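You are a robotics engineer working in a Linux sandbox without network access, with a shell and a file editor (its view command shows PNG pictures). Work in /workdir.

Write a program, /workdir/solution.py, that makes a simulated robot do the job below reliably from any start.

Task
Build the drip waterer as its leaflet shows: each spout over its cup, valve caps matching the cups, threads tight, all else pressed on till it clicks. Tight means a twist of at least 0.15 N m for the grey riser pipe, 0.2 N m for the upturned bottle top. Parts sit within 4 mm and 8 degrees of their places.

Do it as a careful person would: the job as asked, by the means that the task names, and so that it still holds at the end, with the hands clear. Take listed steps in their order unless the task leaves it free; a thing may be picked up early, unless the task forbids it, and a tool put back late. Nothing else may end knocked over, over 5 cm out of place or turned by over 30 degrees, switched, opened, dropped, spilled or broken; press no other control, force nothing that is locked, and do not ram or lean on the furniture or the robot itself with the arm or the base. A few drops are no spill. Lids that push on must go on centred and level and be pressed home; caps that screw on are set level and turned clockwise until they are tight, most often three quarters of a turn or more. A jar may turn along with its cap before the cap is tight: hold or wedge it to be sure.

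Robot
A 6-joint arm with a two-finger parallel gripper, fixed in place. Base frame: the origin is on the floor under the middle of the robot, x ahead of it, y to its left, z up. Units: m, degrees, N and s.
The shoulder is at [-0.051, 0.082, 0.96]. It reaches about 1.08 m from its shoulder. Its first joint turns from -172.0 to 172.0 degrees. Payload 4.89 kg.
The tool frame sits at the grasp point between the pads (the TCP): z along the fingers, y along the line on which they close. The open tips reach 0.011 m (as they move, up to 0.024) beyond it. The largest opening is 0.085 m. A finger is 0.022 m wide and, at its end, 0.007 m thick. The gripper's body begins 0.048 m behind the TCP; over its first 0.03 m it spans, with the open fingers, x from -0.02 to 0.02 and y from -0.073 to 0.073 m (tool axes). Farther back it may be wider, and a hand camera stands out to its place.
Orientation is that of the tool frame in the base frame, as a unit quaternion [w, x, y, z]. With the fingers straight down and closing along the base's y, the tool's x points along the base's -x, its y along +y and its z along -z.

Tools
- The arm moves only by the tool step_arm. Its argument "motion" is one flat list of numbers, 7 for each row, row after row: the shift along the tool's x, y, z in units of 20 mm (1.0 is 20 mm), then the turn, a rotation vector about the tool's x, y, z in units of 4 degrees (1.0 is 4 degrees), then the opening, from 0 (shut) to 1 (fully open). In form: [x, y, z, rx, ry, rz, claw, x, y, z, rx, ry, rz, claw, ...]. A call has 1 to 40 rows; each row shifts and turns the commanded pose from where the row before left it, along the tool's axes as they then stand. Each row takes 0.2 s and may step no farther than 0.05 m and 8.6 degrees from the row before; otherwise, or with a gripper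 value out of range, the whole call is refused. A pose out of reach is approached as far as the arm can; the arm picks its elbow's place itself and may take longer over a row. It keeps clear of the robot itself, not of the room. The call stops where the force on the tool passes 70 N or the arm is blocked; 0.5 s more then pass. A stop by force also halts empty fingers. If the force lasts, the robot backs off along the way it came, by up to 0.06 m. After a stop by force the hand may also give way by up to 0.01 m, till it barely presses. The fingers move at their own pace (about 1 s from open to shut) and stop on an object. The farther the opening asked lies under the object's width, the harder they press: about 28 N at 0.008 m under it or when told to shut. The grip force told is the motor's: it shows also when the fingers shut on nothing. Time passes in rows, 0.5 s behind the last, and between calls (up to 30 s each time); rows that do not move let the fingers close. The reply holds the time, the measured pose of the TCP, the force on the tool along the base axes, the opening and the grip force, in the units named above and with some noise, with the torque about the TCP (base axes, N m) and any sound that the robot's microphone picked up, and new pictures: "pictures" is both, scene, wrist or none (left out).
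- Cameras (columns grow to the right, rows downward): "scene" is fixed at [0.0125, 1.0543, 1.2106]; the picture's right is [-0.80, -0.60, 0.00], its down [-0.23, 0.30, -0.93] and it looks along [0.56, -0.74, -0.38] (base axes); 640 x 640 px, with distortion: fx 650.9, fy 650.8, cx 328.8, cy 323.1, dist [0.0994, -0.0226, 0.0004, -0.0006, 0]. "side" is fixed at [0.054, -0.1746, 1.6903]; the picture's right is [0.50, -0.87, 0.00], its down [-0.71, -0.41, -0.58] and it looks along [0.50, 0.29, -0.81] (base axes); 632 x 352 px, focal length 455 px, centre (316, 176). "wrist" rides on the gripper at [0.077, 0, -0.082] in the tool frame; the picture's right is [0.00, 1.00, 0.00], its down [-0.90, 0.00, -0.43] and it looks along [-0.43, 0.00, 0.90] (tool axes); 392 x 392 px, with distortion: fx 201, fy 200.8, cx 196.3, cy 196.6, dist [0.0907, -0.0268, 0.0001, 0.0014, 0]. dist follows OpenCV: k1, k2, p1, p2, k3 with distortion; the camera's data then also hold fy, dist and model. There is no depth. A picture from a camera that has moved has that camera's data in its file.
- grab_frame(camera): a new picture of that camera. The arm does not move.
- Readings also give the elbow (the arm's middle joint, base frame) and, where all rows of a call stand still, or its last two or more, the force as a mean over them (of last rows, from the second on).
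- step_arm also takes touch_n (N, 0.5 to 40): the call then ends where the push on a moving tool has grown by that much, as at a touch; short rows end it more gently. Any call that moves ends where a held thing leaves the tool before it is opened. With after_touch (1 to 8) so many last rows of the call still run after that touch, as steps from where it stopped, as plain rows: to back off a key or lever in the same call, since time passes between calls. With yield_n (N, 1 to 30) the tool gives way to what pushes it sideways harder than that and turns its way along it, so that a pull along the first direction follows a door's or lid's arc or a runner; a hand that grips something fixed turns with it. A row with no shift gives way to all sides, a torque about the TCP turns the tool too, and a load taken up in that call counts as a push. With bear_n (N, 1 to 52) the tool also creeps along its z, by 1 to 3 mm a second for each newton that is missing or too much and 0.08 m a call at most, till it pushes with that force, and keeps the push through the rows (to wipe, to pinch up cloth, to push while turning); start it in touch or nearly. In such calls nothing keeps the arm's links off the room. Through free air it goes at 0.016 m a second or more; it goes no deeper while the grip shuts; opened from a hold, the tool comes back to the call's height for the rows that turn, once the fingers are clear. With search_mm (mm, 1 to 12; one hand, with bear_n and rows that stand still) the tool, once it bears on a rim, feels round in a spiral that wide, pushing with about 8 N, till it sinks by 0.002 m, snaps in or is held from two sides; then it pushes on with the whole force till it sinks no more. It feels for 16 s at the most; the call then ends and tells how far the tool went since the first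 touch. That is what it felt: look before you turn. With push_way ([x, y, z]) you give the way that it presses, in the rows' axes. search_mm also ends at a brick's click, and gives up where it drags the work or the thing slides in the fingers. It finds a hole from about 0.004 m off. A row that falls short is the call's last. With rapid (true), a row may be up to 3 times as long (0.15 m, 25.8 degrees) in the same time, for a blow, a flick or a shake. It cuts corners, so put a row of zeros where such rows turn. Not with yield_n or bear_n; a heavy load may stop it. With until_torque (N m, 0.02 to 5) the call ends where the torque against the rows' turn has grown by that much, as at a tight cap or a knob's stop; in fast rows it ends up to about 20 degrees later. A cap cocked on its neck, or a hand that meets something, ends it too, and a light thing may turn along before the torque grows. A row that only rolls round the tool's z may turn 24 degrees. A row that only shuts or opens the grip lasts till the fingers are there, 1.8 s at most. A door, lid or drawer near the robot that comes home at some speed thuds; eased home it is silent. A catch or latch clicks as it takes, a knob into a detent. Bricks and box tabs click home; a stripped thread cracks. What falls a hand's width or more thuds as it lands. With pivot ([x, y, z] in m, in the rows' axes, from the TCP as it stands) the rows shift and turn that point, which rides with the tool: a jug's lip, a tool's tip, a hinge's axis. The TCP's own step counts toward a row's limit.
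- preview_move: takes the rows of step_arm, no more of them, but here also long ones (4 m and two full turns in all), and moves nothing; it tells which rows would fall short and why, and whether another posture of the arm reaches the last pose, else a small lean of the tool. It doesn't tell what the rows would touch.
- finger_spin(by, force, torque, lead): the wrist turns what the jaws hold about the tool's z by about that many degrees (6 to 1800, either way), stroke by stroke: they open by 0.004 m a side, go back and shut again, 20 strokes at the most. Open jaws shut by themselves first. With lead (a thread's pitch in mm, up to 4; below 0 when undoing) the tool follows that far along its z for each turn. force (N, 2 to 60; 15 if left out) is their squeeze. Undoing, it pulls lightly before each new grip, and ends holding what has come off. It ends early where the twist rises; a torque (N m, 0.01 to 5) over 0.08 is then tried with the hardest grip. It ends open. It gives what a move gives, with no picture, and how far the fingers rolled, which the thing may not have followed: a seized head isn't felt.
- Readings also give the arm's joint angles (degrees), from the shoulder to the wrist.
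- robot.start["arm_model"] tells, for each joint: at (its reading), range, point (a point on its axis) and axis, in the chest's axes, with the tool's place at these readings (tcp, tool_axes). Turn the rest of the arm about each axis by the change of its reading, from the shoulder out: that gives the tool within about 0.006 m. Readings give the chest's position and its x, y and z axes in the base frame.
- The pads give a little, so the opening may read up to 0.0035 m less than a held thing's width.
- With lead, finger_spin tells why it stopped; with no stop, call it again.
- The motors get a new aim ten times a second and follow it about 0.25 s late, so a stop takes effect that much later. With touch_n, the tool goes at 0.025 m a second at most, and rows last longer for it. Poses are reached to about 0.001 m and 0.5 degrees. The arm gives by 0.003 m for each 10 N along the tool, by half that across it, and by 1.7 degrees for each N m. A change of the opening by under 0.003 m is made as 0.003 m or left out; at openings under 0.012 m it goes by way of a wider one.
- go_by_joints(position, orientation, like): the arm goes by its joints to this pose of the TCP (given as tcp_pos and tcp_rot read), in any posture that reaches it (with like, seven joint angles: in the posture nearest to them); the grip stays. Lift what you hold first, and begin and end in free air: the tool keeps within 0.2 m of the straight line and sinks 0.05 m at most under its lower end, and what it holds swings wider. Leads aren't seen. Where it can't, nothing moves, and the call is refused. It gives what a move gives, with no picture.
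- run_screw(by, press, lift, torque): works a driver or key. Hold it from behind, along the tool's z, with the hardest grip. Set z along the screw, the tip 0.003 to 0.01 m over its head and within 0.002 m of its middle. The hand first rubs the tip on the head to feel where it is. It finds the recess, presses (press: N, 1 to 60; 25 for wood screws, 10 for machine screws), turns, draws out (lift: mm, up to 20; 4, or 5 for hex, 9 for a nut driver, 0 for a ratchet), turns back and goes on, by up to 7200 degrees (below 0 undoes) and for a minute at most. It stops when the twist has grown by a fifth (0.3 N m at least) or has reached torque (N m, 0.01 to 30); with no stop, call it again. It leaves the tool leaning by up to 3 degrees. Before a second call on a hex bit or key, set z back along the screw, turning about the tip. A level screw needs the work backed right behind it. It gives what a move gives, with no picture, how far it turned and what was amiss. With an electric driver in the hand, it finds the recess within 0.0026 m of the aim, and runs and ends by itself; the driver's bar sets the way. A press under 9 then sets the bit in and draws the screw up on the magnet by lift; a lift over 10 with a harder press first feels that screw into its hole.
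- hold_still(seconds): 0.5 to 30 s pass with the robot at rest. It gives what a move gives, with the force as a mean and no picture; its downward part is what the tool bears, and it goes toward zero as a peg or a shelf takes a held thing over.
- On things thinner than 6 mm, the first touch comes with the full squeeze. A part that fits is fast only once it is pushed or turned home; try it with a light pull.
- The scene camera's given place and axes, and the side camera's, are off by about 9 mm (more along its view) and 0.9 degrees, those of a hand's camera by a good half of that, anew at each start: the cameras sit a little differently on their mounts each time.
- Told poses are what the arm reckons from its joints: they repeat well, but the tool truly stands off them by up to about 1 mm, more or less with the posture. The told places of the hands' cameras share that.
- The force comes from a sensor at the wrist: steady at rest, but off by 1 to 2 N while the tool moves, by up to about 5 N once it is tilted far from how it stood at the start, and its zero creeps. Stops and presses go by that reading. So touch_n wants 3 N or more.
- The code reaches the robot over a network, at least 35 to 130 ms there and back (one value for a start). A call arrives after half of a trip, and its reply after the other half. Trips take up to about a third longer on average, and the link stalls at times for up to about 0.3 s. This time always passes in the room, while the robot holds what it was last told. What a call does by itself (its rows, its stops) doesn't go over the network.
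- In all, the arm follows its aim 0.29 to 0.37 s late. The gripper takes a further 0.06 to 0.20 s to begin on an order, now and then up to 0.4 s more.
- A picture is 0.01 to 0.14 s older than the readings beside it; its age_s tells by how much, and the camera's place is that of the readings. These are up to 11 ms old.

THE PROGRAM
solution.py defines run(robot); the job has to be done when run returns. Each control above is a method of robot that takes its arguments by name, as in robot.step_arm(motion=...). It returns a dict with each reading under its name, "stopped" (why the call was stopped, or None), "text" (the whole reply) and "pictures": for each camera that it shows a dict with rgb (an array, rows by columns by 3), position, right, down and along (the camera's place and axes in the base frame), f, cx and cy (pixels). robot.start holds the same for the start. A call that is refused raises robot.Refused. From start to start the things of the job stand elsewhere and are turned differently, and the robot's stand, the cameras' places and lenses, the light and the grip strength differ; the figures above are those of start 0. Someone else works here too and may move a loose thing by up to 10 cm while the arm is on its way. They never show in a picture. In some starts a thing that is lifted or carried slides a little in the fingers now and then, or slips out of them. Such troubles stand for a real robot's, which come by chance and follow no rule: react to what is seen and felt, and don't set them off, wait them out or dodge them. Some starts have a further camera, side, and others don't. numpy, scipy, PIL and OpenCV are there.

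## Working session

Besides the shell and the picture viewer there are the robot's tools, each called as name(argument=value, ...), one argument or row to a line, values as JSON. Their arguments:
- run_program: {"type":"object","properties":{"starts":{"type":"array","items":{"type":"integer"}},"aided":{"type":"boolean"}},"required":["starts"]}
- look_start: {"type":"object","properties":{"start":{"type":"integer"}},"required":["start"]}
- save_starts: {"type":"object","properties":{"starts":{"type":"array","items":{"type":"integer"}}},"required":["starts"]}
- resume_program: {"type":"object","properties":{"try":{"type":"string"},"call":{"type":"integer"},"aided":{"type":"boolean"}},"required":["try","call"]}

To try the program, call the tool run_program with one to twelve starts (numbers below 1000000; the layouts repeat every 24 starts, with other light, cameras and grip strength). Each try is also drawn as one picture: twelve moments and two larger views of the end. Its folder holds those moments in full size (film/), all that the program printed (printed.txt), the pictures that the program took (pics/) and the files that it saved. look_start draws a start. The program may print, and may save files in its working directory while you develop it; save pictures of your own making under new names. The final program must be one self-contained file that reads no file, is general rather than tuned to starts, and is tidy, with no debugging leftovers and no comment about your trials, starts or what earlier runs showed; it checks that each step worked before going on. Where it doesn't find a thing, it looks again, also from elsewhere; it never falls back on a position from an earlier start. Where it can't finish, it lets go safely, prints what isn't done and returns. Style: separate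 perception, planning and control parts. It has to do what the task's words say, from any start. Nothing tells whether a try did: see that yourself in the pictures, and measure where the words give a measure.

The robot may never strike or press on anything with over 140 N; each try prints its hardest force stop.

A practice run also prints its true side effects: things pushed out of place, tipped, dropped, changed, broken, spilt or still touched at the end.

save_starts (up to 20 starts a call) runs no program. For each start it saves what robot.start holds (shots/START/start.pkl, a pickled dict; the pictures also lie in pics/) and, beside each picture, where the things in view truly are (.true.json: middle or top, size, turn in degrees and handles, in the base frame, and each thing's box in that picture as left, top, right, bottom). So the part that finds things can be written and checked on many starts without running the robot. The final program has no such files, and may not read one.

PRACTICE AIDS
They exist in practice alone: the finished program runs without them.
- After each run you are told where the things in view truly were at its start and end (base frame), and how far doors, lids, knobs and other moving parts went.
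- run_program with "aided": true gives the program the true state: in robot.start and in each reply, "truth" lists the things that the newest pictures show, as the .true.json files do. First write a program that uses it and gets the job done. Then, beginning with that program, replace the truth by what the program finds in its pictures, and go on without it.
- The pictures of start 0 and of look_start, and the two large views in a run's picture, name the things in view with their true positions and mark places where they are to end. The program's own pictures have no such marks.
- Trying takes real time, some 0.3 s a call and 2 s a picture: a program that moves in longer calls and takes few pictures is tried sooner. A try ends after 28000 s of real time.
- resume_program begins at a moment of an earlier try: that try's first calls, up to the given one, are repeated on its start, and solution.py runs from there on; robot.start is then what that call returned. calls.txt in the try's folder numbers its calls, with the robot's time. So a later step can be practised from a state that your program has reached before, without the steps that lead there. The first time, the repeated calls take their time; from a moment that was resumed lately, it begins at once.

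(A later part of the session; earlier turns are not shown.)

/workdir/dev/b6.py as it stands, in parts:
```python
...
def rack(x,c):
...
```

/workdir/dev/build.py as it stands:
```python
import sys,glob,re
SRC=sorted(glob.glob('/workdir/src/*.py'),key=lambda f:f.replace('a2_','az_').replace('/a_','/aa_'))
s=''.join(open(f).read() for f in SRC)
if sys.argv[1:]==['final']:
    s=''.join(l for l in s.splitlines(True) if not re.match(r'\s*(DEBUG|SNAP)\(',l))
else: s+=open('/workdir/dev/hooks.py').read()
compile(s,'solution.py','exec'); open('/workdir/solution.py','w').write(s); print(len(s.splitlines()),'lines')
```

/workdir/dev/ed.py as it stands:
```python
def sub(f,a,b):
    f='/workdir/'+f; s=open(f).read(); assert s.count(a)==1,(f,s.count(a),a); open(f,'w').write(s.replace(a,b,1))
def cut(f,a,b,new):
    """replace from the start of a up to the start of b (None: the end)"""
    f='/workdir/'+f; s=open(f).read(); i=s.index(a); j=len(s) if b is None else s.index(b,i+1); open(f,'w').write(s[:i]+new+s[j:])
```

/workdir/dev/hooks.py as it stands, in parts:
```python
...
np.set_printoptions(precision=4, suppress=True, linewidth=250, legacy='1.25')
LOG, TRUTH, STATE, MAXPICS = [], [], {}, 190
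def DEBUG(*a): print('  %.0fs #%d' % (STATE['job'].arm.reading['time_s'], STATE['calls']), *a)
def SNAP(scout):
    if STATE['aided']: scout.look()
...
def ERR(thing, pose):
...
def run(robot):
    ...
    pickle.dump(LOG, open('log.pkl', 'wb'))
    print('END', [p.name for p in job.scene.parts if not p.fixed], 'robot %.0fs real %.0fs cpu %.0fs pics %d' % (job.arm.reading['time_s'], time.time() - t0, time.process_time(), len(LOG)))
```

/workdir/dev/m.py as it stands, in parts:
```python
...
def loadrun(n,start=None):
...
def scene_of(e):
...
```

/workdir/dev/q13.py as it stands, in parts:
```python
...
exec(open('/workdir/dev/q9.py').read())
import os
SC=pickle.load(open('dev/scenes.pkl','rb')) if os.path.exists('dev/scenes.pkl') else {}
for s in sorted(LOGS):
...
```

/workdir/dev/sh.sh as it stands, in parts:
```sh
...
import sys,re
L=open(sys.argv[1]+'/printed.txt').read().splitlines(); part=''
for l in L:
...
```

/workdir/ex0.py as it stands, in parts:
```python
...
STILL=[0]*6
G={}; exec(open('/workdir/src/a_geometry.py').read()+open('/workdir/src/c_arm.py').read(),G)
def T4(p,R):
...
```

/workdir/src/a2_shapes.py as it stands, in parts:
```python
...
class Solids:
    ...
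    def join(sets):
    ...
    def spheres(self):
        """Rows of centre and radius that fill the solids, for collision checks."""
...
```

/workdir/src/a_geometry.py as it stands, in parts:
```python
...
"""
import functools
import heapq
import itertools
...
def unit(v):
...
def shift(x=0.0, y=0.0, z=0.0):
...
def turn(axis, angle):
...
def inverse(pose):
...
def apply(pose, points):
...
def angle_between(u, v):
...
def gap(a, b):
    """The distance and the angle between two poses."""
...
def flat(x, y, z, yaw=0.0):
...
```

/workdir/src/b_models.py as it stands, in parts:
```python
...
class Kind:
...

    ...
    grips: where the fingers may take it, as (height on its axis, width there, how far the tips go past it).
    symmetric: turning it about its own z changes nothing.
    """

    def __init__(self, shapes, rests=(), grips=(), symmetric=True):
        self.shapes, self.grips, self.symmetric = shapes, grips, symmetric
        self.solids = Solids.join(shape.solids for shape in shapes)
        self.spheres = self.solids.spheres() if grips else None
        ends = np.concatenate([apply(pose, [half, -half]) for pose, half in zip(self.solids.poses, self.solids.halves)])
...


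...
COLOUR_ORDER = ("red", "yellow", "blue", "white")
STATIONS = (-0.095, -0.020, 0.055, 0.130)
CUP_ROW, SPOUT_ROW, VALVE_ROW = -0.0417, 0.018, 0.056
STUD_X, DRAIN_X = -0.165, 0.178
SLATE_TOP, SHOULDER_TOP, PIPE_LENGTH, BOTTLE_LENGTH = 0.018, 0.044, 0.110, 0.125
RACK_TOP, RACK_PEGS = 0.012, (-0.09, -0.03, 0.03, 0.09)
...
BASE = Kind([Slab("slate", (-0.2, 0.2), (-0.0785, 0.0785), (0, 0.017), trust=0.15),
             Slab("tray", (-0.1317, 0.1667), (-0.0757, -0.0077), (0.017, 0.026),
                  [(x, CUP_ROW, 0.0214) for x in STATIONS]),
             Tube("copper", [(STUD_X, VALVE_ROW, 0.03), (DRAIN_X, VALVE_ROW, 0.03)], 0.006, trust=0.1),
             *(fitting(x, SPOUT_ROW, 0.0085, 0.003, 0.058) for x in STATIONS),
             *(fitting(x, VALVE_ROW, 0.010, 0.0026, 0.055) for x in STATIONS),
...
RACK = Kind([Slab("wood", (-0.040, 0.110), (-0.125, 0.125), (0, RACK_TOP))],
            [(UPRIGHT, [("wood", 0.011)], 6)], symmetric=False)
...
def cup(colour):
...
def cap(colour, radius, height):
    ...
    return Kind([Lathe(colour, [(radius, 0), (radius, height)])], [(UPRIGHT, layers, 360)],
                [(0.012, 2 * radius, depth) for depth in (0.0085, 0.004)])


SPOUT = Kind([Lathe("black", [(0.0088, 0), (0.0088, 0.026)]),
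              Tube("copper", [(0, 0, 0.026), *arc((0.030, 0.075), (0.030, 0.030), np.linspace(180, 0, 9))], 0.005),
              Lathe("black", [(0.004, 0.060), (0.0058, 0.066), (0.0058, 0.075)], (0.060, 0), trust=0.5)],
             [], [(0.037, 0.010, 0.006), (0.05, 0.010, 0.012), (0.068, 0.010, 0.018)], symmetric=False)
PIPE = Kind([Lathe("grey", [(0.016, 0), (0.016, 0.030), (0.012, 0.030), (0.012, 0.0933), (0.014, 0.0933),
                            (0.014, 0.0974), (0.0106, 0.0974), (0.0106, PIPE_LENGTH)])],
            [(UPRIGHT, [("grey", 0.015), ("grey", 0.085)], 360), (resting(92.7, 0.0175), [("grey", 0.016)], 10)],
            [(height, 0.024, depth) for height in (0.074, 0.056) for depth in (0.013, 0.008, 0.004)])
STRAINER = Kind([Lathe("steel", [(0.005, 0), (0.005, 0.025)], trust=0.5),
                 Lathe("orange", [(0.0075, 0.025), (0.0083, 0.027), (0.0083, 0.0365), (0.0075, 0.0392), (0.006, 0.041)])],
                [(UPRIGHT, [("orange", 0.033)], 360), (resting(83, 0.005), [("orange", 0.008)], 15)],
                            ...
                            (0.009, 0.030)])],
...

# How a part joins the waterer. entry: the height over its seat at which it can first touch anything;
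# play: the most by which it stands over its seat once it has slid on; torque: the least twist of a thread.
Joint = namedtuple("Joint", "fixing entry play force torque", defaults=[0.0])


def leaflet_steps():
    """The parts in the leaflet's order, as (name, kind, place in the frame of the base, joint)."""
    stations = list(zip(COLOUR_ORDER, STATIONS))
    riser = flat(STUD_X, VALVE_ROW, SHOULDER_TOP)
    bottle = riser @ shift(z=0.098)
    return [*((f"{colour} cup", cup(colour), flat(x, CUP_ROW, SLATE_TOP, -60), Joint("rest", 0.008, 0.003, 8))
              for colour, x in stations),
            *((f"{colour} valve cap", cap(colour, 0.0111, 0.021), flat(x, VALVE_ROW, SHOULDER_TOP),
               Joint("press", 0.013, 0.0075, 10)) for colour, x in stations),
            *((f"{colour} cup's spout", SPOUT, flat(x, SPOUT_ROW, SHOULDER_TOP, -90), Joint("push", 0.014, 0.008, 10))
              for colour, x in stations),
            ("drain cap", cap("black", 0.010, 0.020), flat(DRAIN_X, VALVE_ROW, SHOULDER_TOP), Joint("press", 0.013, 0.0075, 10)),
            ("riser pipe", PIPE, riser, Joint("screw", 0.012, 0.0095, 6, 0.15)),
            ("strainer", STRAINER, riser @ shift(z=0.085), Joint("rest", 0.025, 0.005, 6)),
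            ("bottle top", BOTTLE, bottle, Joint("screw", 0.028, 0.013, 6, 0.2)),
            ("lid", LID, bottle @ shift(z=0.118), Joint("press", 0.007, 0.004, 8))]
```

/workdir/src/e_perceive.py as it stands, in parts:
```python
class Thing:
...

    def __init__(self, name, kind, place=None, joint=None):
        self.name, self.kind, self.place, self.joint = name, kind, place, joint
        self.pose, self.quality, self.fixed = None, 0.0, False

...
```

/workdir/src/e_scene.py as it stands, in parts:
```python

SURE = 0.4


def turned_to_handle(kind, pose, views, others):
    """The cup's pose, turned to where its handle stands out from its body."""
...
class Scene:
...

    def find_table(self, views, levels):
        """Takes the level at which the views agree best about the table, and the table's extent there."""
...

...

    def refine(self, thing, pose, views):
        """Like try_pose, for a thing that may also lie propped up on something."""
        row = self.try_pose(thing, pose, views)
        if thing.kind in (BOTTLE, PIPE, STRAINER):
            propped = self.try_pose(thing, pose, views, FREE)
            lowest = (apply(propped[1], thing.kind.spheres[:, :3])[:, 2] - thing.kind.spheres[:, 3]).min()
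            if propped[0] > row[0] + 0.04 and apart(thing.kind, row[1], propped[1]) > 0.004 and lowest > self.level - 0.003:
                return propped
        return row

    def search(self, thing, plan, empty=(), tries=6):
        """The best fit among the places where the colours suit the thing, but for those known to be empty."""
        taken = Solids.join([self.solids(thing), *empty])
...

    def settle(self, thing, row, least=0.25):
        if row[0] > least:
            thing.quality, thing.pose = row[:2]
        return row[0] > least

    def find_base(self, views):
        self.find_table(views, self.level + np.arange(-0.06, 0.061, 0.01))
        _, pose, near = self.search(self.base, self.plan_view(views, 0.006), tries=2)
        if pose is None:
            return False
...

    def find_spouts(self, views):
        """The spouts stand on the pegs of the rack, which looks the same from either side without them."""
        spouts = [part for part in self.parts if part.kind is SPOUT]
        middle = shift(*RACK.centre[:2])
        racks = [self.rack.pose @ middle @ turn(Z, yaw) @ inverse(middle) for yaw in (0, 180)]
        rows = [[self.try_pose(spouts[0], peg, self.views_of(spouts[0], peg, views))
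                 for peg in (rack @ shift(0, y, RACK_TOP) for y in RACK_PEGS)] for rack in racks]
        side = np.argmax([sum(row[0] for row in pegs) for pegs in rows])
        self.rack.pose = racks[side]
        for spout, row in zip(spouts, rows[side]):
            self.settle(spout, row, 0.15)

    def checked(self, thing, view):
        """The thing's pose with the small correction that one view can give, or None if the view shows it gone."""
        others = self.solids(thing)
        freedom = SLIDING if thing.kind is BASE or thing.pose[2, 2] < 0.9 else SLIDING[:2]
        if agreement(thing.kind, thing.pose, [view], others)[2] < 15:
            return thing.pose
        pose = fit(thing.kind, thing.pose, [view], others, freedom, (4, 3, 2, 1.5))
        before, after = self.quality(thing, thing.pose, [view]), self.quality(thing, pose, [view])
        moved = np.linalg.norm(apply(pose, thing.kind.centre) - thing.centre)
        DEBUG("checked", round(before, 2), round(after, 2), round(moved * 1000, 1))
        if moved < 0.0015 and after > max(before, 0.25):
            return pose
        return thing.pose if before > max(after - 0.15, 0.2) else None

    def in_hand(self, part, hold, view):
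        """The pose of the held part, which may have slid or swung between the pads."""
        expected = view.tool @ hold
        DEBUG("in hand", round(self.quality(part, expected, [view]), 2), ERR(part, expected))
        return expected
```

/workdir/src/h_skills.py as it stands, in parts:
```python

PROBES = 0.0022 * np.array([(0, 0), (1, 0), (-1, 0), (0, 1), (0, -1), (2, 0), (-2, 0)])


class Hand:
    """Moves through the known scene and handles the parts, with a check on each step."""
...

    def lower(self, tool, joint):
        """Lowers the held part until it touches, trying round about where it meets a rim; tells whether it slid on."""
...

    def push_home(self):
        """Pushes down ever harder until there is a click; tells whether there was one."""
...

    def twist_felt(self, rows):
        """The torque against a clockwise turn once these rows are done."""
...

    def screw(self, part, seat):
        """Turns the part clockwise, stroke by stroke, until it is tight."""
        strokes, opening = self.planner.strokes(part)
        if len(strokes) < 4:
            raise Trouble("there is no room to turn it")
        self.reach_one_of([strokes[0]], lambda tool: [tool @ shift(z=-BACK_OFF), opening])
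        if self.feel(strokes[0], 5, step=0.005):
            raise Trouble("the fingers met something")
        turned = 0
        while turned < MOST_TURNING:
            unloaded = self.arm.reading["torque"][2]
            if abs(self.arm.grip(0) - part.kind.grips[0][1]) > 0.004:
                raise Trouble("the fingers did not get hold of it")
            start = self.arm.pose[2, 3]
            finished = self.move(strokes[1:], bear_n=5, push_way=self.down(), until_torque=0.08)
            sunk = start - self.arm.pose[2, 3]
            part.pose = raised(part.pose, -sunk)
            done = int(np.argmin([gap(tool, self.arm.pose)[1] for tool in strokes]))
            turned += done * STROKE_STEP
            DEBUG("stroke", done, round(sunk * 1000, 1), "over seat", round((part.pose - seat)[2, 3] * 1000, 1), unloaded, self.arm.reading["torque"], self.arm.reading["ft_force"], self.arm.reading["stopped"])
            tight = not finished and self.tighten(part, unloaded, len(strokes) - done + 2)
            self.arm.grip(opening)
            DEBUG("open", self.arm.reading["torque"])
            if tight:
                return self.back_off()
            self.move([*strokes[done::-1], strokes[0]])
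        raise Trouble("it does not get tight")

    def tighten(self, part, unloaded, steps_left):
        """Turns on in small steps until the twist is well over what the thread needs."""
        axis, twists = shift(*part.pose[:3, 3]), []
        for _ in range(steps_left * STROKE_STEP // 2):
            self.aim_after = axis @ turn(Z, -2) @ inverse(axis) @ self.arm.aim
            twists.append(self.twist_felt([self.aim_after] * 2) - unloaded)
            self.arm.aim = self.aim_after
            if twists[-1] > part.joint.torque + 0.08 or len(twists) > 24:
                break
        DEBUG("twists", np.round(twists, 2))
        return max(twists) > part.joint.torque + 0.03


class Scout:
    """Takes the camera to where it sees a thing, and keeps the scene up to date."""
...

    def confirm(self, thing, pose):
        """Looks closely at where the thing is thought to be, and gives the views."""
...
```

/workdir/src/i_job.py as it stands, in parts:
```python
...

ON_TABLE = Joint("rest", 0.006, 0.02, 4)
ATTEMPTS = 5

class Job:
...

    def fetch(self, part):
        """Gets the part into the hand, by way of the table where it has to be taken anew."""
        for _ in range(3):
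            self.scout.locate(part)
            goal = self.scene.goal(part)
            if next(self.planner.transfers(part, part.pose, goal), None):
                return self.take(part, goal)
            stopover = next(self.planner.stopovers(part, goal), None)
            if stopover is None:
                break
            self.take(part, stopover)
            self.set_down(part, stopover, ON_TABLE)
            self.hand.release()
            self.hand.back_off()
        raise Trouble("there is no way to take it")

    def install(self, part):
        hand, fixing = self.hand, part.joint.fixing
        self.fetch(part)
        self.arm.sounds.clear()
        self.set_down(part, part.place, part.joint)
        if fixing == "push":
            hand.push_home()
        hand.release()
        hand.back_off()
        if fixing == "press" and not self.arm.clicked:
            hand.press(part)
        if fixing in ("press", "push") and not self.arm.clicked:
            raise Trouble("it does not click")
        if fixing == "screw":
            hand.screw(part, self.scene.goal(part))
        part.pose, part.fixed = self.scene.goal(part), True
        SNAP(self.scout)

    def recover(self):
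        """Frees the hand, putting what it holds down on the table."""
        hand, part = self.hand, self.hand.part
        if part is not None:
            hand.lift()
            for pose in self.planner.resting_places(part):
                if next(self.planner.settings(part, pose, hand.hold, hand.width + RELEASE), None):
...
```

```bash
cd /workdir; sed -n '/===== riser/,$p' runs/020_start3/printed.txt | cut -c1-220 | tail -80; ls runs/020_start3
```

```text
  1038s #649 checked 0.23 0.51 2.4
  1038s #649 check strainer None NONE
strainer: it is no longer where it was
  1040s #650 ===== strainer
  1054s #659 confirm strainer 0.59 moved [-0.0006 -0.0004  0.    ] ERR [ 0.7 -0.5 -0.7] tilt 84/83
  1060s #661 grasp (0.034, 0.002, 0.008, -55) 359.9852480174444
  1060s #662 checked 0.21 0.47 2.3
  1060s #662 check strainer None NONE
strainer: it is no longer where it was
  1062s #663 ===== strainer
  1076s #672 confirm strainer 0.61 moved [0.0007 0.0001 0.    ] ERR [ 0.9 -0.5 -0.7] tilt 84/83
  1082s #674 grasp (0.034, 0.002, 0.008, -55) 359.9852480174444
  1082s #675 checked 0.23 0.47 2.2
  1082s #675 check strainer None NONE
strainer: it is no longer where it was
  1083s #676 ===== strainer
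  1097s #685 confirm strainer 0.59 moved [-0.0003  0.0003  0.    ] ERR [ 0.6 -0.2 -0.7] tilt 84/83
  1103s #687 grasp (0.034, 0.002, 0.008, -55) 359.9852480174444
  1103s #688 checked 0.24 0.5 1.9
  1103s #688 check strainer None NONE
strainer: it is no longer where it was
  1105s #689 ===== bottle top
  1120s #698 confirm bottle top 0.6 moved [0.0006 0.0002 0.    ] 
  1126s #700 grasp (0.085, 0.016, 0.008, -45) 356.8815691283641
  1126s #701 checked 0.4 0.53 1.3
  1126s #701 check bottle top [ 0.2 -0.7  0. ] 
  1140s #709 in hand 0.31 
  1140s #709 check base [0. 0. 0.] ERR [ 0.1 -0.6  0.6] tilt 0/0 yaw -0.5
  1147s #711 lowered [-0.4  0.6 13. ] [-0.9, -0.8, 1.0]
  1147s #712 TEXT heard: thud
bottle top: the fingers did not get hold of it
  1163s #718 ===== bottle top
  1178s #727 confirm bottle top 0.0 moved [-0.0063  0.0071  0.    ] 
  1178s #727 searched for bottle top 0.81 [0.478 0.388 0.749]
  1191s #736 confirm bottle top 0.73 moved [ 0.0004 -0.0006  0.0056] 
  1197s #738 grasp (0.085, 0.016, 0.008, -45) 352.32852217811933
  1197s #739 checked 0.35 0.65 1.4
  1197s #739 check bottle top [-0.4 -0.8  0. ] 
  1211s #747 in hand 0.38 
  1211s #747 check base [0. 0. 0.] ERR [ 0.1 -0.6  0.6] tilt 0/0 yaw -0.5
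  1218s #749 lowered [ 0.7  0.2 13.2] [-0.5, -1.3, 1.0]
  1225s #752 lowered [ 2.4  0.3 13.6] [0.7, -0.4, 1.0]
  1233s #755 lowered [-1.  -0.4 10.4] [2.6, -1.6, -0.4]
  1248s #762 TEXT stopped in row 11: the torque grew by the amount asked; the commanded pose is now the measured one
  1253s #762 stroke 10 0.5 over seat 9.9 0.02 [0.06, -0.04, -0.02] [1.4, 0.0, 0.0] stopped in row 11: the torque grew by the amount asked; the commanded pose is now the measured one
  1279s #787 twists [0.04 0.03 0.03 0.03 0.03 0.04 0.05 0.05 0.04 0.04 0.05 0.04 0.05 0.05 0.05 0.03 0.04 0.04 0.04 0.05 0.03 0.04 0.04 0.03 0.03]
  1280s #788 open [0.15, -0.02, 0.0]
Traceback (most recent call last):
  File "solution.py", line 1796, in run
    try: job.run()
         ~~~~~~~^^
  File "solution.py", line 1741, in run
    self.install(part)
    ~~~~~~~~~~~~^^^^^^
  File "solution.py", line 1718, in install
    hand.screw(part, self.scene.goal(part))
    ~~~~~~~~~~^^^^^^^^^^^^^^^^^^^^^^^^^^^^^
  File "solution.py", line 1508, in screw
    self.move([*strokes[done::-1], strokes[0]])
    ~~~~~~~~~^^^^^^^^^^^^^^^^^^^^^^^^^^^^^^^^^^
  File "solution.py", line 1382, in move
    finished = self.arm.follow(poses, **options)
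  File "solution.py", line 1349, in follow
    return all(self.send(poses[i:i + 40], **options) for i in range(0, len(poses), 40))
  File "solution.py", line 1349, in <genexpr>
    return all(self.send(poses[i:i + 40], **options) for i in range(0, len(poses), 40))
               ~~~~~~~~~^^^^^^^^^^^^^^^^^^^^^^^^^^^^
  File "solution.py", line 1337, in send
    self.reading = self.robot.step_arm(motion=self.rows(poses), **options)
                   ~~~~~~~~~~~~~~~~~~~^^^^^^^^^^^^^^^^^^^^^^^^^^^^^^^^^^^^
  File "solution.py", line 1777, in call
    r = getattr(s.r, name)(**k); STATE['calls'] += 1
Refused: row 1 steps farther than a row can; nothing moved

END ['strainer', 'bottle top', 'lid'] robot 1280s real 982s cpu 43s pics 166
calls.txt
film
film.png
log.pkl
pics
printed.txt
solution.py
```

```bash
cd /workdir; cat > dev/r7.py <<'E'
# qualities of seated parts in the picture after placing
exec(open('/workdir/dev/m.py').read())
for s in (1,2,3,4):
    cam,L=loadrun(20,s); out=[]
    prev=None
    for e in L:
        if e['by'][0]=='SNAP' and e['by'][1]=='install':
            sc=scene_of(e); 
            done=[p for p in sc.parts if p.pose is not None and np.allclose(p.pose,sc.goal(p))]
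            p=done[-1]; a=agreement(p.kind,p.pose,[e['view']],sc.solids(p)); 
            P=fit(p.kind,p.pose,[e['view']],sc.solids(p),SLIDING[:2],(4,3,2,1.5))
            out.append('%s %.2f/%.2f n%d m%.1f'%(p.name[:1]+p.name.split()[-1][:3],sc.quality(p,p.pose,[e['view']]),sc.quality(p,P,[e['view']]),a[2],1000*gap(P,p.pose)[0]))
    print(s,' | '.join(out))
E
python dev/r7.py; bash dev/sh.sh 018 | head -40
```

```text
1 rcup 0.51/0.55 n71 m0.5 | ycup 0.32/0.49 n65 m1.7 | bcup 0.35/0.49 n72 m1.6 | wcup 0.36/0.43 n65 m1.2 | rcap 0.50/0.54 n31 m0.5 | ycap 0.45/0.45 n30 m0.3 | bcap 0.32/0.31 n29 m0.3 | wcap 0.66/0.69 n29 m0.3 | rspo 0.42/0.45 n48 m0.4 | yspo 0.63/0.64 n38 m0.2 | bspo 0.43/0.64 n38 m0.7 | wspo 0.51/0.53 n63 m1.0 | dcap 0.41/0.48 n28 m0.9 | rpip 0.42/0.47 n121 m1.6 | sstr 0.27/0.37 n28 m1.7 | btop 0.51/0.52 n90 m0.3 | llid 0.62/0.74 n63 m1.0
2 rcup 0.41/0.52 n73 m1.6 | ycup 0.43/0.43 n70 m0.4 | bcup 0.34/0.36 n69 m0.6 | wcup 0.38/0.48 n67 m1.3 | rcap 0.56/0.56 n32 m0.3 | ycap 0.42/0.42 n31 m0.1 | bcap 0.29/0.34 n31 m0.7 | wcap 0.64/0.66 n31 m0.3 | rspo 0.34/0.38 n53 m1.6 | yspo 0.43/0.50 n41 m1.3 | bspo 0.59/0.62 n40 m0.3 | wspo 0.55/0.56 n67 m0.6 | dcap 0.40/0.45 n28 m1.3 | rpip 0.56/0.57 n124 m0.7 | sstr 0.28/0.30 n28 m3.6 | btop 0.56/0.56 n101 m0.3 | llid 0.61/0.72 n63 m0.9
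3 rcup 0.35/0.69 n54 m2.3 | ycup 0.41/0.65 n75 m1.8 | bcup 0.42/0.63 n68 m1.8 | wcup 0.21/0.61 n68 m2.4 | rcap 0.58/0.57 n31 m0.4 | ycap 0.47/0.52 n31 m1.0 | bcap 0.32/0.34 n31 m0.8 | wcap 0.41/0.60 n31 m1.0 | rspo 0.30/0.56 n49 m1.0 | yspo 0.44/0.49 n38 m1.3 | bspo 0.25/0.69 n38 m1.4 | wspo 0.41/0.61 n64 m2.7 | dcap 0.31/0.40 n28 m0.9 | rpip 0.40/0.50 n122 m0.8
4 rcup 0.63/0.62 n69 m0.4 | ycup 0.56/0.59 n65 m0.2 | bcup 0.47/0.49 n65 m0.9 | wcup 0.56/0.61 n67 m0.6 | rcap 0.57/0.60 n29 m0.2 | ycap 0.62/0.66 n29 m0.2 | bcap 0.30/0.32 n29 m0.5 | wcap 0.63/0.71 n29 m0.6 | rspo 0.55/0.62 n45 m0.6 | yspo 0.60/0.68 n39 m0.5 | bspo 0.70/0.74 n37 m1.0 | dcap 0.45/0.53 n26 m1.0 | rpip 0.46/0.48 n121 m0.7 | sstr 0.32/0.40 n28 m0.8 | btop 0.44/0.47 n86 m0.4 | llid 0.75/0.80 n62 m0.3
## 018_start0
red cup     102s #69 TEXT stopped in row 11: the force on the tool changed by as much as was asked; the commanded pose now lies on the row's line, as far along as the tool got
yellow cu   142s #94 TEXT stopped in row 11: the force on the tool changed by as much as was asked; the commanded pose now lies on the row's line, as far along as the tool got
blue cup    182s #119 TEXT stopped in row 11: the force on the tool changed by as much as was asked; the commanded pose now lies on the row's line, as far along as the tool got
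white cup   223s #144 TEXT stopped in row 11: the force on the tool changed by as much as was asked; the commanded pose now lies on the row's line, as far along as the tool got
red valve   260s #169 TEXT stopped in row 9: the force on the tool changed by as much as was asked; the commanded pose now lies on the row's line, as far along as the tool got
red valve   263s #170 TEXT the tool went since the first touch: [0.0028, 0.0005, -0.01] | stopped in row 3: it sank and bears again, or is held from two sides; the commanded pose is now the measured one
red valve   267s #170 searched [ 2.5  0.3 -2.1] stopped in row 3: it sank and bears again, or is held from two sides; the commanded pose is now the measured one
red valve   274s #176 TEXT stopped in row 10: the force on the tool changed by as much as was asked; the commanded pose now lies on the row's line, as far along as the tool got
red valve   276s #177 TEXT heard: snap | stopped in row 10: the force on the tool changed by as much as was asked; the commanded pose now lies on the row's line, as far along as the tool got
yellow va   324s #207 TEXT stopped in row 4: the force on the tool changed by as much as was asked; the commanded pose now lies on the row's line, as far along as the tool got
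yellow va   326s #208 TEXT stopped in row 9: the force on the tool changed by as much as was asked; the commanded pose now lies on the row's line, as far along as the tool got
yellow va   328s #209 TEXT stopped in row 14: the force on the tool changed by as much as was asked; the commanded pose now lies on the row's line, as far along as the tool got
yellow va   332s #209 pushed 40 [0.6808 0.2229 0.8192] []
yellow va   334s #210 borne [0.6893 0.222  0.8172] [] [9.7, -3.2, 48.5]
yellow va yellow valve cap: it does not click
yellow va   351s #222 confirm yellow valve cap 0.42 moved [0.0081 0.0011 0.    ] ERR [ 4.   0.2 -7.8] tilt 0/34
yellow va   356s #225 pre-grasp 0.44 [-1.6  1.2  0. ] ERR [ 2.4  1.4 -7.8] tilt 0/34
yellow va   366s #233 in hand [(0.29, array([0., 0.]), 0.0), (0.32, array([-2.9, -0.6]), 4.3), (0.5, array([  7.1, -20.2]), 31.9)] ERR [ 2.1  0.8 -8.8] tilt 0/34
yellow va   368s #235 TEXT stopped in row 4: the force on the tool changed by as much as was asked; the commanded pose now lies on the row's line, as far along as the tool got
yellow va   369s #236 TEXT the tool went since the first touch: [0.0093, 0.0005, -0.0139] | stopped in row 3: it sank and bears again, or is held from two sides; the commanded pose is now the measured one
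yellow va   382s #236 searched [13.3  1.7  4.8] stopped in row 3: it sank and bears again, or is held from two sides; the commanded pose is now the measured one
yellow va yellow valve cap: it is not there to be pressed
yellow va   407s #252 confirm yellow valve cap 0.11 moved [-0.0033 -0.0045  0.    ] ERR [-37.7  -6.9  48.2] tilt 1/90
yellow va   407s #252 searched for yellow valve cap 0.64 [0.725 0.225 0.72 ]
yellow va   419s #261 confirm yellow valve cap 0.52 moved [0.     0.0004 0.    ] ERR [ 0.2 -0.2 -0.8] tilt 0/90
yellow va   423s #264 pre-grasp 0.5 [-0.3 -1.3  0. ] ERR [-0.1 -1.6 -0.8] tilt 0/90
yellow va yellow valve cap: the fingers did not get hold of it
yellow va   445s #278 confirm yellow valve cap 0.48 moved [ 0.0007 -0.      0.    ] ERR [ 0.6 -0.6 -0.8] tilt 0/90
yellow va   449s #281 pre-grasp 0.51 [-0.4 -1.5  0. ] ERR [ 0.3 -2.1 -0.8] tilt 0/90
yellow va yellow valve cap: the fingers did not get hold of it
yellow va   471s #295 confirm yellow valve cap 0.47 moved [0.0001 0.0003 0.    ] ERR [ 0.4 -0.8 -0.8] tilt 0/90
yellow va   474s #298 pre-grasp 0.56 [-0.5 -1.1  0. ] ERR [-0.1 -1.9 -0.8] tilt 0/90
yellow va yellow valve cap: the fingers did not get hold of it
blue valv   516s #325 TEXT stopped in row 13: the force on the tool changed by as much as was asked; the commanded pose now lies on the row's line, as far along as the tool got
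blue valv   527s #331 TEXT stopped in row 5: the force on the tool changed by as much as was asked; the commanded pose now lies on the row's line, as far along as the tool got
blue valv   529s #332 TEXT stopped in row 9: the force on the tool changed by as much as was asked; the commanded pose now lies on the row's line, as far along as the tool got
blue valv   535s #333 pushed 40 [0.6784 0.1476 0.8188] []
blue valv   538s #334 borne [0.6838 0.1468 0.8171] [] [12.6, -2.2, 51.3]
blue valv blue valve cap: it does not click
```

```bash
cd /workdir; cat > /tmp/e1.py <<'E'
exec(open('/workdir/dev/ed.py').read())
# ---- models
sub('src/b_models.py','''    symmetric: turning it about its own z changes nothing.
    """

    def __init__(self, shapes, rests=(), grips=(), symmetric=True):
        self.shapes, self.grips, self.symmetric = shapes, grips, symmetric
''','''    symmetric: turning it about its own z changes nothing.
    sure: the quality of a fit from which on it is no chance likeness.
    """

    def __init__(self, shapes, rests=(), grips=(), symmetric=True, sure=0.4):
        self.shapes, self.grips, self.symmetric, self.sure = shapes, grips, symmetric, sure
''')
sub('src/b_models.py','''[(0.012, 2 * radius, depth) for depth in (0.0085, 0.004)])''','''[(0.012, 2 * radius, depth) for depth in (0.0085, 0.004)], sure=0.55)''')
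cut('src/b_models.py','# How a part joins',None,'''# How a part joins the waterer. entry: the height over its seat at which it can first touch anything;
# play: the most by which it stands over its seat once it has slid on; capture: how far off it still slides on;
# force: the push that slides it on; torque: the least twist of a thread.
Joint = namedtuple("Joint", "fixing entry play capture force torque", defaults=[0.0])


def leaflet_steps():
    """The parts in the leaflet's order, as (name, kind, place in the frame of the base, joint, part beneath)."""
    riser = flat(STUD_X, VALVE_ROW, SHOULDER_TOP)
    bottle = riser @ shift(z=0.098)
    in_well, on_stem = Joint("rest", 0.008, 0.003, 0.0015, 8), Joint("press", 0.013, 0.0075, 0.0015, 10)
    in_socket = Joint("push", 0.014, 0.008, 0.0012, 10)
    stations = list(zip(COLOUR_ORDER, STATIONS))
    return [*((f"{colour} cup", cup(colour), flat(x, CUP_ROW, SLATE_TOP, -60), in_well) for colour, x in stations),
            *((f"{colour} valve cap", cap(colour, 0.0111, 0.021), flat(x, VALVE_ROW, SHOULDER_TOP), on_stem)
              for colour, x in stations),
            *((f"{colour} cup's spout", SPOUT, flat(x, SPOUT_ROW, SHOULDER_TOP, -90), in_socket)
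              for colour, x in stations),
            ("drain cap", cap("black", 0.010, 0.020), flat(DRAIN_X, VALVE_ROW, SHOULDER_TOP), on_stem),
            ("riser pipe", PIPE, riser, Joint("screw", 0.011, 0.0092, 0.001, 6, 0.15)),
            ("strainer", STRAINER, riser @ shift(z=0.085), Joint("rest", 0.025, 0.005, 0.0015, 6), "riser pipe"),
            ("bottle top", BOTTLE, bottle, Joint("screw", 0.0285, 0.0111, 0.001, 6, 0.2), "strainer"),
            ("lid", LID, bottle @ shift(z=0.118), Joint("press", 0.007, 0.004, 0.0015, 8), "bottle top")]
''')
sub('src/e_perceive.py','''    def __init__(self, name, kind, place=None, joint=None):
        self.name, self.kind, self.place, self.joint = name, kind, place, joint
''','''    def __init__(self, name, kind, place=None, joint=None, beneath=None):
        self.name, self.kind, self.place, self.joint, self.beneath = name, kind, place, joint, beneath
''')
# ---- scene
sub('src/e_scene.py','''SURE = 0.4


''','')
sub('src/e_scene.py','''    def find_table(self''','''    def is_seated(self, part):
        """Whether the part is on its seat, though it may not be home yet."""
        off = inverse(self.goal(part)) @ part.pose
        turned = angle_between(off[:3, 2], Z) if part.kind.symmetric else gap(off, np.eye(4))[1]
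        return np.hypot(*off[:2, 3]) < 0.003 and -0.003 < off[2, 3] < part.joint.play + 0.001 and turned < 7

    def find_table(self''')
cut('src/e_scene.py','    def refine(','    def search(','''    def refine(self, thing, pose, views):
        """Like try_pose, for a thing that may also lie propped up on something."""
        row = self.try_pose(thing, pose, views)
        if thing.kind in (BOTTLE, PIPE, STRAINER):
            quality, propped, _ = self.try_pose(thing, pose, views, FREE)
            lowest = (apply(propped, thing.kind.spheres[:, :3])[:, 2] - thing.kind.spheres[:, 3]).min()
            steady = not 8 < angle_between(propped[:3, 2], Z) < 45 and lowest > self.level - 0.003
            if steady and quality > row[0] + 0.04 and apart(thing.kind, row[1], propped) > 0.003:
                return quality, propped, views
        return row

''')
cut('src/e_scene.py','    def settle(','    def find_base(','''    def settle(self, thing, row, least=0.25):
        """Takes a fit that is good enough as the thing's pose; the base takes along what is fixed to it."""
        if row[0] > least:
            thing.quality, thing.pose = row[:2]
            for part in self.parts:
                part.pose = self.goal(part) if part.fixed else part.pose
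        return row[0] > least

''')
cut('src/e_scene.py','    def find_spouts(','    def in_hand(','''    def find_spouts(self, views):
        """The spouts stand on the pegs of the rack, which looks the same from either side without them."""
        spouts = [part for part in self.parts if part.kind is SPOUT and not part.fixed]
        middle = shift(*RACK.centre[:2])
        racks = [self.rack.pose @ middle @ turn(Z, yaw) @ inverse(middle) for yaw in (0, 180)]
        for spout in spouts:
            spout.pose = None
        rows = [[self.try_pose(spouts[0], peg, self.views_of(spouts[0], peg, views))
                 for peg in (rack @ shift(0, y, RACK_TOP) for y in RACK_PEGS)] for rack in racks]
        side = np.argmax([sum(row[0] for row in pegs) for pegs in rows])
        self.rack.pose = racks[side]
        least = sorted(row[0] for row in rows[side])[-len(spouts)]
        for spout, row in zip(spouts, (row for row in rows[side] if row[0] >= least)):
            self.settle(spout, row, 0.15)

    def checked(self, thing, view):
        """The thing's pose with the small correction that one view can give, or None if the view shows it gone."""
        others = self.solids(thing)
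        freedom = SLIDING if thing.kind is BASE or thing.pose[2, 2] < 0.9 else SLIDING[:2]
        if agreement(thing.kind, thing.pose, [view], others)[2] < 15:
            return thing.pose
        pose = fit(thing.kind, thing.pose, [view], others, freedom, (4, 3, 2, 1.5))
        before, after = self.quality(thing, thing.pose, [view]), self.quality(thing, pose, [view])
        moved = np.linalg.norm(apply(pose, thing.kind.centre) - thing.centre)
        DEBUG("checked", round(before, 2), round(after, 2), round(moved * 1000, 1))
        if moved < 0.0015 and after > max(before + (0 if thing.kind is BASE else 0.1), 0.25):
            return pose
        return thing.pose if before > max(after - 0.15, 0.2) or (after > 0.25 and moved < 0.003) else None

''')
# ---- arm
sub('src/g_control.py','''        self.reading = self.robot.step_arm(motion=self.rows(poses), **options)
''','''        try:
            self.reading = self.robot.step_arm(motion=self.rows(poses), **options)
        except self.robot.Refused as refusal:
            raise Trouble(f"the move was refused ({refusal})") from refusal
''')
# ---- hand
cut('src/h_skills.py','PROBES =','class Hand','''def probes(capture, reach=(0.006, 0.003)):
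    """Offsets across and along the fingers' line whose captures cover an ellipse, the likeliest first."""
    grid = np.array([(i + j % 2 / 2, 0.866 * j) for i in range(-4, 5) for j in range(-3, 4)]) * 1.7 * capture
    spread = np.linalg.norm(grid / reach, axis=1)
    return grid[np.argsort(spread, kind="stable")][:(spread < 1).sum()]


''')
cut('src/h_skills.py','    def lower(','    def push_home(','''    def touch_down(self, tool, joint):
        """Lowers the held part towards that pose till it touches, and gives the height at which it did."""
        self.go(raised(tool, joint.entry + 0.005), step=0.01)
        self.feel(raised(tool, -0.003), joint.force, step=0.001)
        DEBUG("lowered", ((self.arm.pose - tool)[:3, 3] * 1000).round(1), self.arm.reading["ft_force"])
        return self.arm.pose[2, 3] - tool[2, 3]

    def lower(self, tool, joint):
        """Lowers the held part onto its seat, trying round about where it meets a rim; tells whether it slid on.

        A thread takes its part in by so little that a touch beside it first has to gauge the part's height.
        """
        sideways = unit(tool[:3, 1] * [1, 1, 0])
        if joint.fixing == "screw":
            beside = shift(*0.0125 * sideways) @ tool
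            error = np.clip(self.touch_down(beside, joint) - joint.entry, -0.003, 0.006)
            self.hold, tool = inverse(raised(tool, error)) @ tool @ self.hold, raised(tool, error)
            self.go(raised(beside, error + joint.entry + 0.005), step=0.01)
        for across, aside in probes(joint.capture):
            target = shift(*across * np.cross(sideways, Z) + aside * sideways) @ tool
            if self.touch_down(target, joint) < joint.play:
                return True
            self.go(raised(target, joint.entry + 0.005), step=0.01)
        return False

''')
cut('src/h_skills.py','    def twist_felt(','class Scout','''    def screw(self, part, seat):
        """Turns the part clockwise, stroke by stroke, until it is tight; a cocked thread is undone and begun anew."""
        strokes, opening = self.planner.strokes(part)
        if len(strokes) < 4:
            raise Trouble("there is no room to turn it")
        self.reach_one_of([strokes[0]], lambda tool: [tool @ shift(z=-BACK_OFF), opening])
        if self.feel(strokes[0], 5, step=0.005):
            raise Trouble("the fingers met something")
        count = int(np.ceil(MOST_TURNING / STROKE_STEP / (len(strokes) - 1)))
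        tight = any(self.stroke(part, strokes, opening) for _ in range(count))
        home = part.pose[2, 3] - seat[2, 3] < 0.004
        if tight and not home:
            for _ in range(count // 3):
                self.stroke(part, strokes[::-1], opening, undoing=True)
        self.back_off()
        if not (tight and home):
            raise Trouble("its thread is cocked" if tight else "it does not get tight")

    def stroke(self, part, tools, opening, undoing=False):
        """Grips the part at the first of the poses and turns it through them; tells whether it got tight."""
        def nearest():
            return int(np.argmin([gap(tool, self.arm.aim)[1] for tool in tools]))

        if nearest():
            self.move([*tools[nearest()::-1], tools[0]])
        unloaded = self.arm.reading["torque"][2]
        if abs(self.arm.grip(0) - part.kind.grips[0][1]) > 0.006:
            raise Trouble("the fingers did not get hold of it")
        start, tight, limit = self.arm.pose[2, 3], False, 0.6 if undoing else 0.08
        while not tight and nearest() < len(tools) - 2 and limit < 0.7:
            ahead = [raised(tool, self.arm.aim[2, 3] - tool[2, 3]) for tool in tools[nearest() + 1:]]
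            if not self.move(ahead, bear_n=2 if undoing else 5, push_way=self.down(), until_torque=limit):
                tight = not undoing and self.tighten(part, unloaded, (len(tools) + 1 - nearest()) * STROKE_STEP)
            limit += 0.02 if limit < 0.14 else 1
        DEBUG("stroke", nearest(), round((start - self.arm.pose[2, 3]) * 1000, 1), "over seat", round((part.pose - self.scene.goal(part))[2, 3] * 1000 - (start - self.arm.pose[2, 3]) * 1000, 1), unloaded, self.arm.reading["torque"], self.arm.reading["ft_force"])
        part.pose = raised(part.pose, self.arm.pose[2, 3] - start)
        self.arm.grip(opening)
        return tight

    def tighten(self, part, unloaded, room):
        """Turns on in small steps until the twist is well over what the thread needs; tells whether it got there."""
        axis, aim, twists = shift(*part.pose[:3, 3]), self.arm.aim, []
        for angle in range(2, room + 1, 2):
            self.move([axis @ turn(Z, -angle) @ inverse(axis) @ aim] * 2)
            twists.append(self.arm.reading["torque"][2] - unloaded)
            if twists[-1] > part.joint.torque + 0.08 or (len(twists) > 5 and max(twists[-4:]) < 0.085):
                break
        DEBUG("twists", np.round(twists, 2))
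        return max(twists) > part.joint.torque + 0.04


''')
cut('src/h_skills.py','    def confirm(',None,'''    def inspect(self, thing, pose):
        """Looks closely at where the thing is thought to be, and gives the fit with its views."""
        distance = max(0.22, 0.1 + thing.kind.radius)
        views = self.look_at(thing, apply(pose, thing.kind.centre), distance, ((-70, -15), (70, -15), (0, 0)))
        row = self.scene.refine(thing, pose, views)
        DEBUG("confirm", thing.name, round(row[0], 2), "moved", (row[1][:3, 3] - pose[:3, 3]).round(4), ERR(thing, row[1]))
        return row

    def search_plans(self, thing, views):
        """Maps to search in: round where the thing last was, then of the whole table, from new views as needed."""
        cell = 0.006 if thing.kind.radius > 0.1 else 0.003
        if thing.pose is not None:
            around = thing.centre
            yield self.scene.plan_view(views, cell, around, 0.15)
            yield self.scene.plan_view(self.look_at(thing, around, 0.36, ((0, 0), (-100, 0), (100, 0))), cell, around, 0.3)
        yield self.scene.plan_view(self.sweep(0.34), cell)
        yield self.scene.plan_view(self.sweep(0.2, (0.25, 0.55, 0.8)), cell)

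    def sightings(self, thing):
        """Close looks at the places where the thing may be: first where it was, then wherever the pictures suggest."""
        views, empty = [], []
        if thing.pose is not None:
            row = self.inspect(thing, thing.pose)
            views = row[2]
            yield row
        for plan in self.search_plans(thing, views):
            if thing.kind is SPOUT and self.scene.settle(self.scene.rack, self.scene.search(self.scene.rack, plan), 0.3):
                self.scene.find_spouts(plan.views)
                if thing.pose is not None:
                    yield self.inspect(thing, thing.pose)
            for _ in range(2):
                quality, pose, _ = self.scene.search(thing, plan, empty)
                DEBUG("searched for", thing.name, round(quality, 2), None if pose is None else pose[:3, 3].round(3))
                if quality < 0.2:
                    break
                yield self.inspect(thing, pose)
                empty.append(thing.kind.solids.moved(pose))

    def locate(self, thing):
        """Finds the thing; where no sighting is sure, the best one has to do."""
        rows = []
        for row in self.sightings(thing):
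            if self.scene.settle(thing, row, thing.kind.sure):
                return
            rows.append(row)
        if not rows or not self.scene.settle(thing, max(rows, key=lambda row: row[0]), 0.3):
            thing.pose = None
            raise Trouble("it is not to be found")

    def still_there(self, thing, view):
        """The thing's pose as this view has it, or None if it is no longer where it was."""
        pose = self.scene.checked(thing, view)
        DEBUG("check", thing.name, None if pose is None else ((pose - thing.pose)[:3, 3] * 1000).round(1), ERR(thing, pose))
        return pose

    def sees_in_place(self, part):
        """Whether the part shows at its place, from here or else from close by."""
        if self.still_there(part, self.look()) is not None:
            return True
        quality, part.pose, _ = self.inspect(part, part.pose)
        return quality > 0.25 and self.scene.is_seated(part)
''')
cut('src/i_job.py','ON_TABLE =','ATTEMPTS','ON_TABLE = Joint("rest", 0.006, 0.02, 0.002, 4)\n')
cut('src/i_job.py','    def fetch(',None,'''    def fetch(self, part):
        """Gets the part into the hand, by way of the table where it has to be taken anew."""
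        for _ in range(4):
            goal = self.scene.goal(part)
            if next(self.planner.transfers(part, part.pose, goal), None):
                return self.take(part, goal)
            stopover = next(self.planner.stopovers(part, goal), None)
            if stopover is None:
                break
            self.take(part, stopover)
            self.set_down(part, stopover, ON_TABLE)
            self.hand.release()
            self.hand.back_off()
            self.scout.locate(part)
        raise Trouble("there is no way to take it")

    def install(self, part):
        hand, fixing = self.hand, part.joint.fixing
        self.scout.locate(part)
        self.arm.sounds.clear()
        if fixing == "push" or not self.scene.is_seated(part):
            self.fetch(part)
            self.arm.sounds.clear()
            self.set_down(part, part.place, part.joint)
            if fixing == "push":
                hand.push_home()
            hand.release()
            hand.back_off()
        if fixing == "press" and not self.arm.clicked:
            hand.press(part)
        if fixing in ("press", "push") and not self.arm.clicked:
            raise Trouble("it does not click")
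        if fixing == "screw":
            hand.screw(part, self.scene.goal(part))
        part.pose = self.scene.goal(part)
        if not self.scout.sees_in_place(part):
            raise Trouble("it is not to be seen in its place")
        part.pose, part.fixed = self.scene.goal(part), True

    def put_aside(self, part):
        """Lowers the held part onto a free spot of the table, or else onto whatever is beneath it."""
        hand = self.hand
        with contextlib.suppress(Trouble):
            hand.lift()
            for pose in self.planner.resting_places(part):
                if next(self.planner.settings(part, pose, hand.hold, hand.width + RELEASE), None):
                    return self.set_down(part, pose, ON_TABLE)
        if hand.part is not None:
            hand.feel(raised(self.arm.aim, self.scene.level - part.centre[2]), ON_TABLE.force, step=0.004)

    def recover(self):
        """Frees the hand and draws it back."""
        with contextlib.suppress(Trouble):
            if self.hand.part is not None:
                self.put_aside(self.hand.part)
        with contextlib.suppress(Trouble):
            if self.arm.asked == 0 and self.arm.opening > 0.002:
                self.hand.release(self.arm.opening + RELEASE)
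            self.hand.back_off()

    def run(self):
        self.scout.survey()
        for part in self.scene.parts:
            if part.beneath is not None and not any(p.fixed for p in self.scene.parts if p.name == part.beneath):
                continue
            for _ in range(ATTEMPTS):
                try:
                    DEBUG("=====", part.name)
                    self.install(part)
                    break
                except Trouble as trouble:
                    print(f"{part.name}: {trouble}")
                    self.recover()


def run(robot):
    Job(robot).run()
''')
sub('src/a_geometry.py','import functools\n','import contextlib\nimport functools\n')
sub('dev/hooks.py','MAXPICS = [], [], {}, 190','MAXPICS = [], [], {}, 260')
E
python /tmp/e1.py && python dev/build.py && python - <<'E'
exec(open('/workdir/dev/m.py').read())
print(probes(0.001).round(4)*1000, len(probes(0.0012)), len(probes(0.0015)), len(probes(0.002)))
E
```

```text
1889 lines
[[ 0.   0. ]
 [-1.7  0. ]
 [ 1.7  0. ]
 [-0.8 -1.5]
 [-0.8  1.5]
 [ 0.8 -1.5]
 [ 0.8  1.5]
 [-3.4  0. ]
 [ 3.4  0. ]
 [-2.5 -1.5]
 [-2.5  1.5]
 [ 2.5 -1.5]
 [ 2.5  1.5]
 [-5.1  0. ]
 [ 5.1  0. ]
 [-4.2 -1.5]
 [-4.2  1.5]
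 [ 4.2 -1.5]
 [ 4.2  1.5]
 [ 0.  -2.9]
 [ 0.   2.9]] 13 13 3
```

```bash
cd /workdir; cat > /tmp/e2.py <<'E'
exec(open('/workdir/dev/ed.py').read())
sub('src/h_skills.py','''        start, tight, limit = self.arm.pose[2, 3], False, 0.6 if undoing else 0.08
        while not tight and nearest() < len(tools) - 2 and limit < 0.7:
''','''        start, tight = self.arm.pose[2, 3], False
        for limit in [0.6] if undoing else [0.08, 0.1, 0.12, 0.14]:
            if tight or nearest() > len(tools) - 3:
                break
''')
sub('src/h_skills.py','''            limit += 0.02 if limit < 0.14 else 1
''','')
sub('dev/hooks.py','''def DEBUG(*a): print('  %.0fs #%d' % (STATE['job'].arm.reading['time_s'], STATE['calls']), *a)
''','''OUT = open('debug.txt', 'w', buffering=1); say = print
def print(*a): say(*a, file=OUT)
def DEBUG(*a): print('  %.0fs #%d' % (STATE['job'].arm.reading['time_s'], STATE['calls']), *a)
''')
sub('dev/hooks.py','''    print('END', [p.name for p in job.scene.parts if not p.fixed], 'robot %.0fs real %.0fs cpu %.0fs pics %d' % (job.arm.reading['time_s'], time.time() - t0, time.process_time(), len(LOG)))''',
'''    for f in (print, say): f('END', [p.name for p in job.scene.parts if not p.fixed], 'robot %.0fs real %.0fs cpu %.0fs pics %d' % (job.arm.reading['time_s'], time.time() - t0, time.process_time(), len(LOG)))''')
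sub('dev/sh.sh','''L=open(sys.argv[1]+'/printed.txt')''','''import os
L=open(sys.argv[1]+('/debug.txt' if os.path.exists(sys.argv[1]+'/debug.txt') else '/printed.txt'))''')
E
python /tmp/e2.py && python dev/build.py; df -h /workdir | tail -1; du -sh runs
```

```text
1892 lines
/dev/vda        252G  2.7G   79G   4% /
1.2G	runs
```

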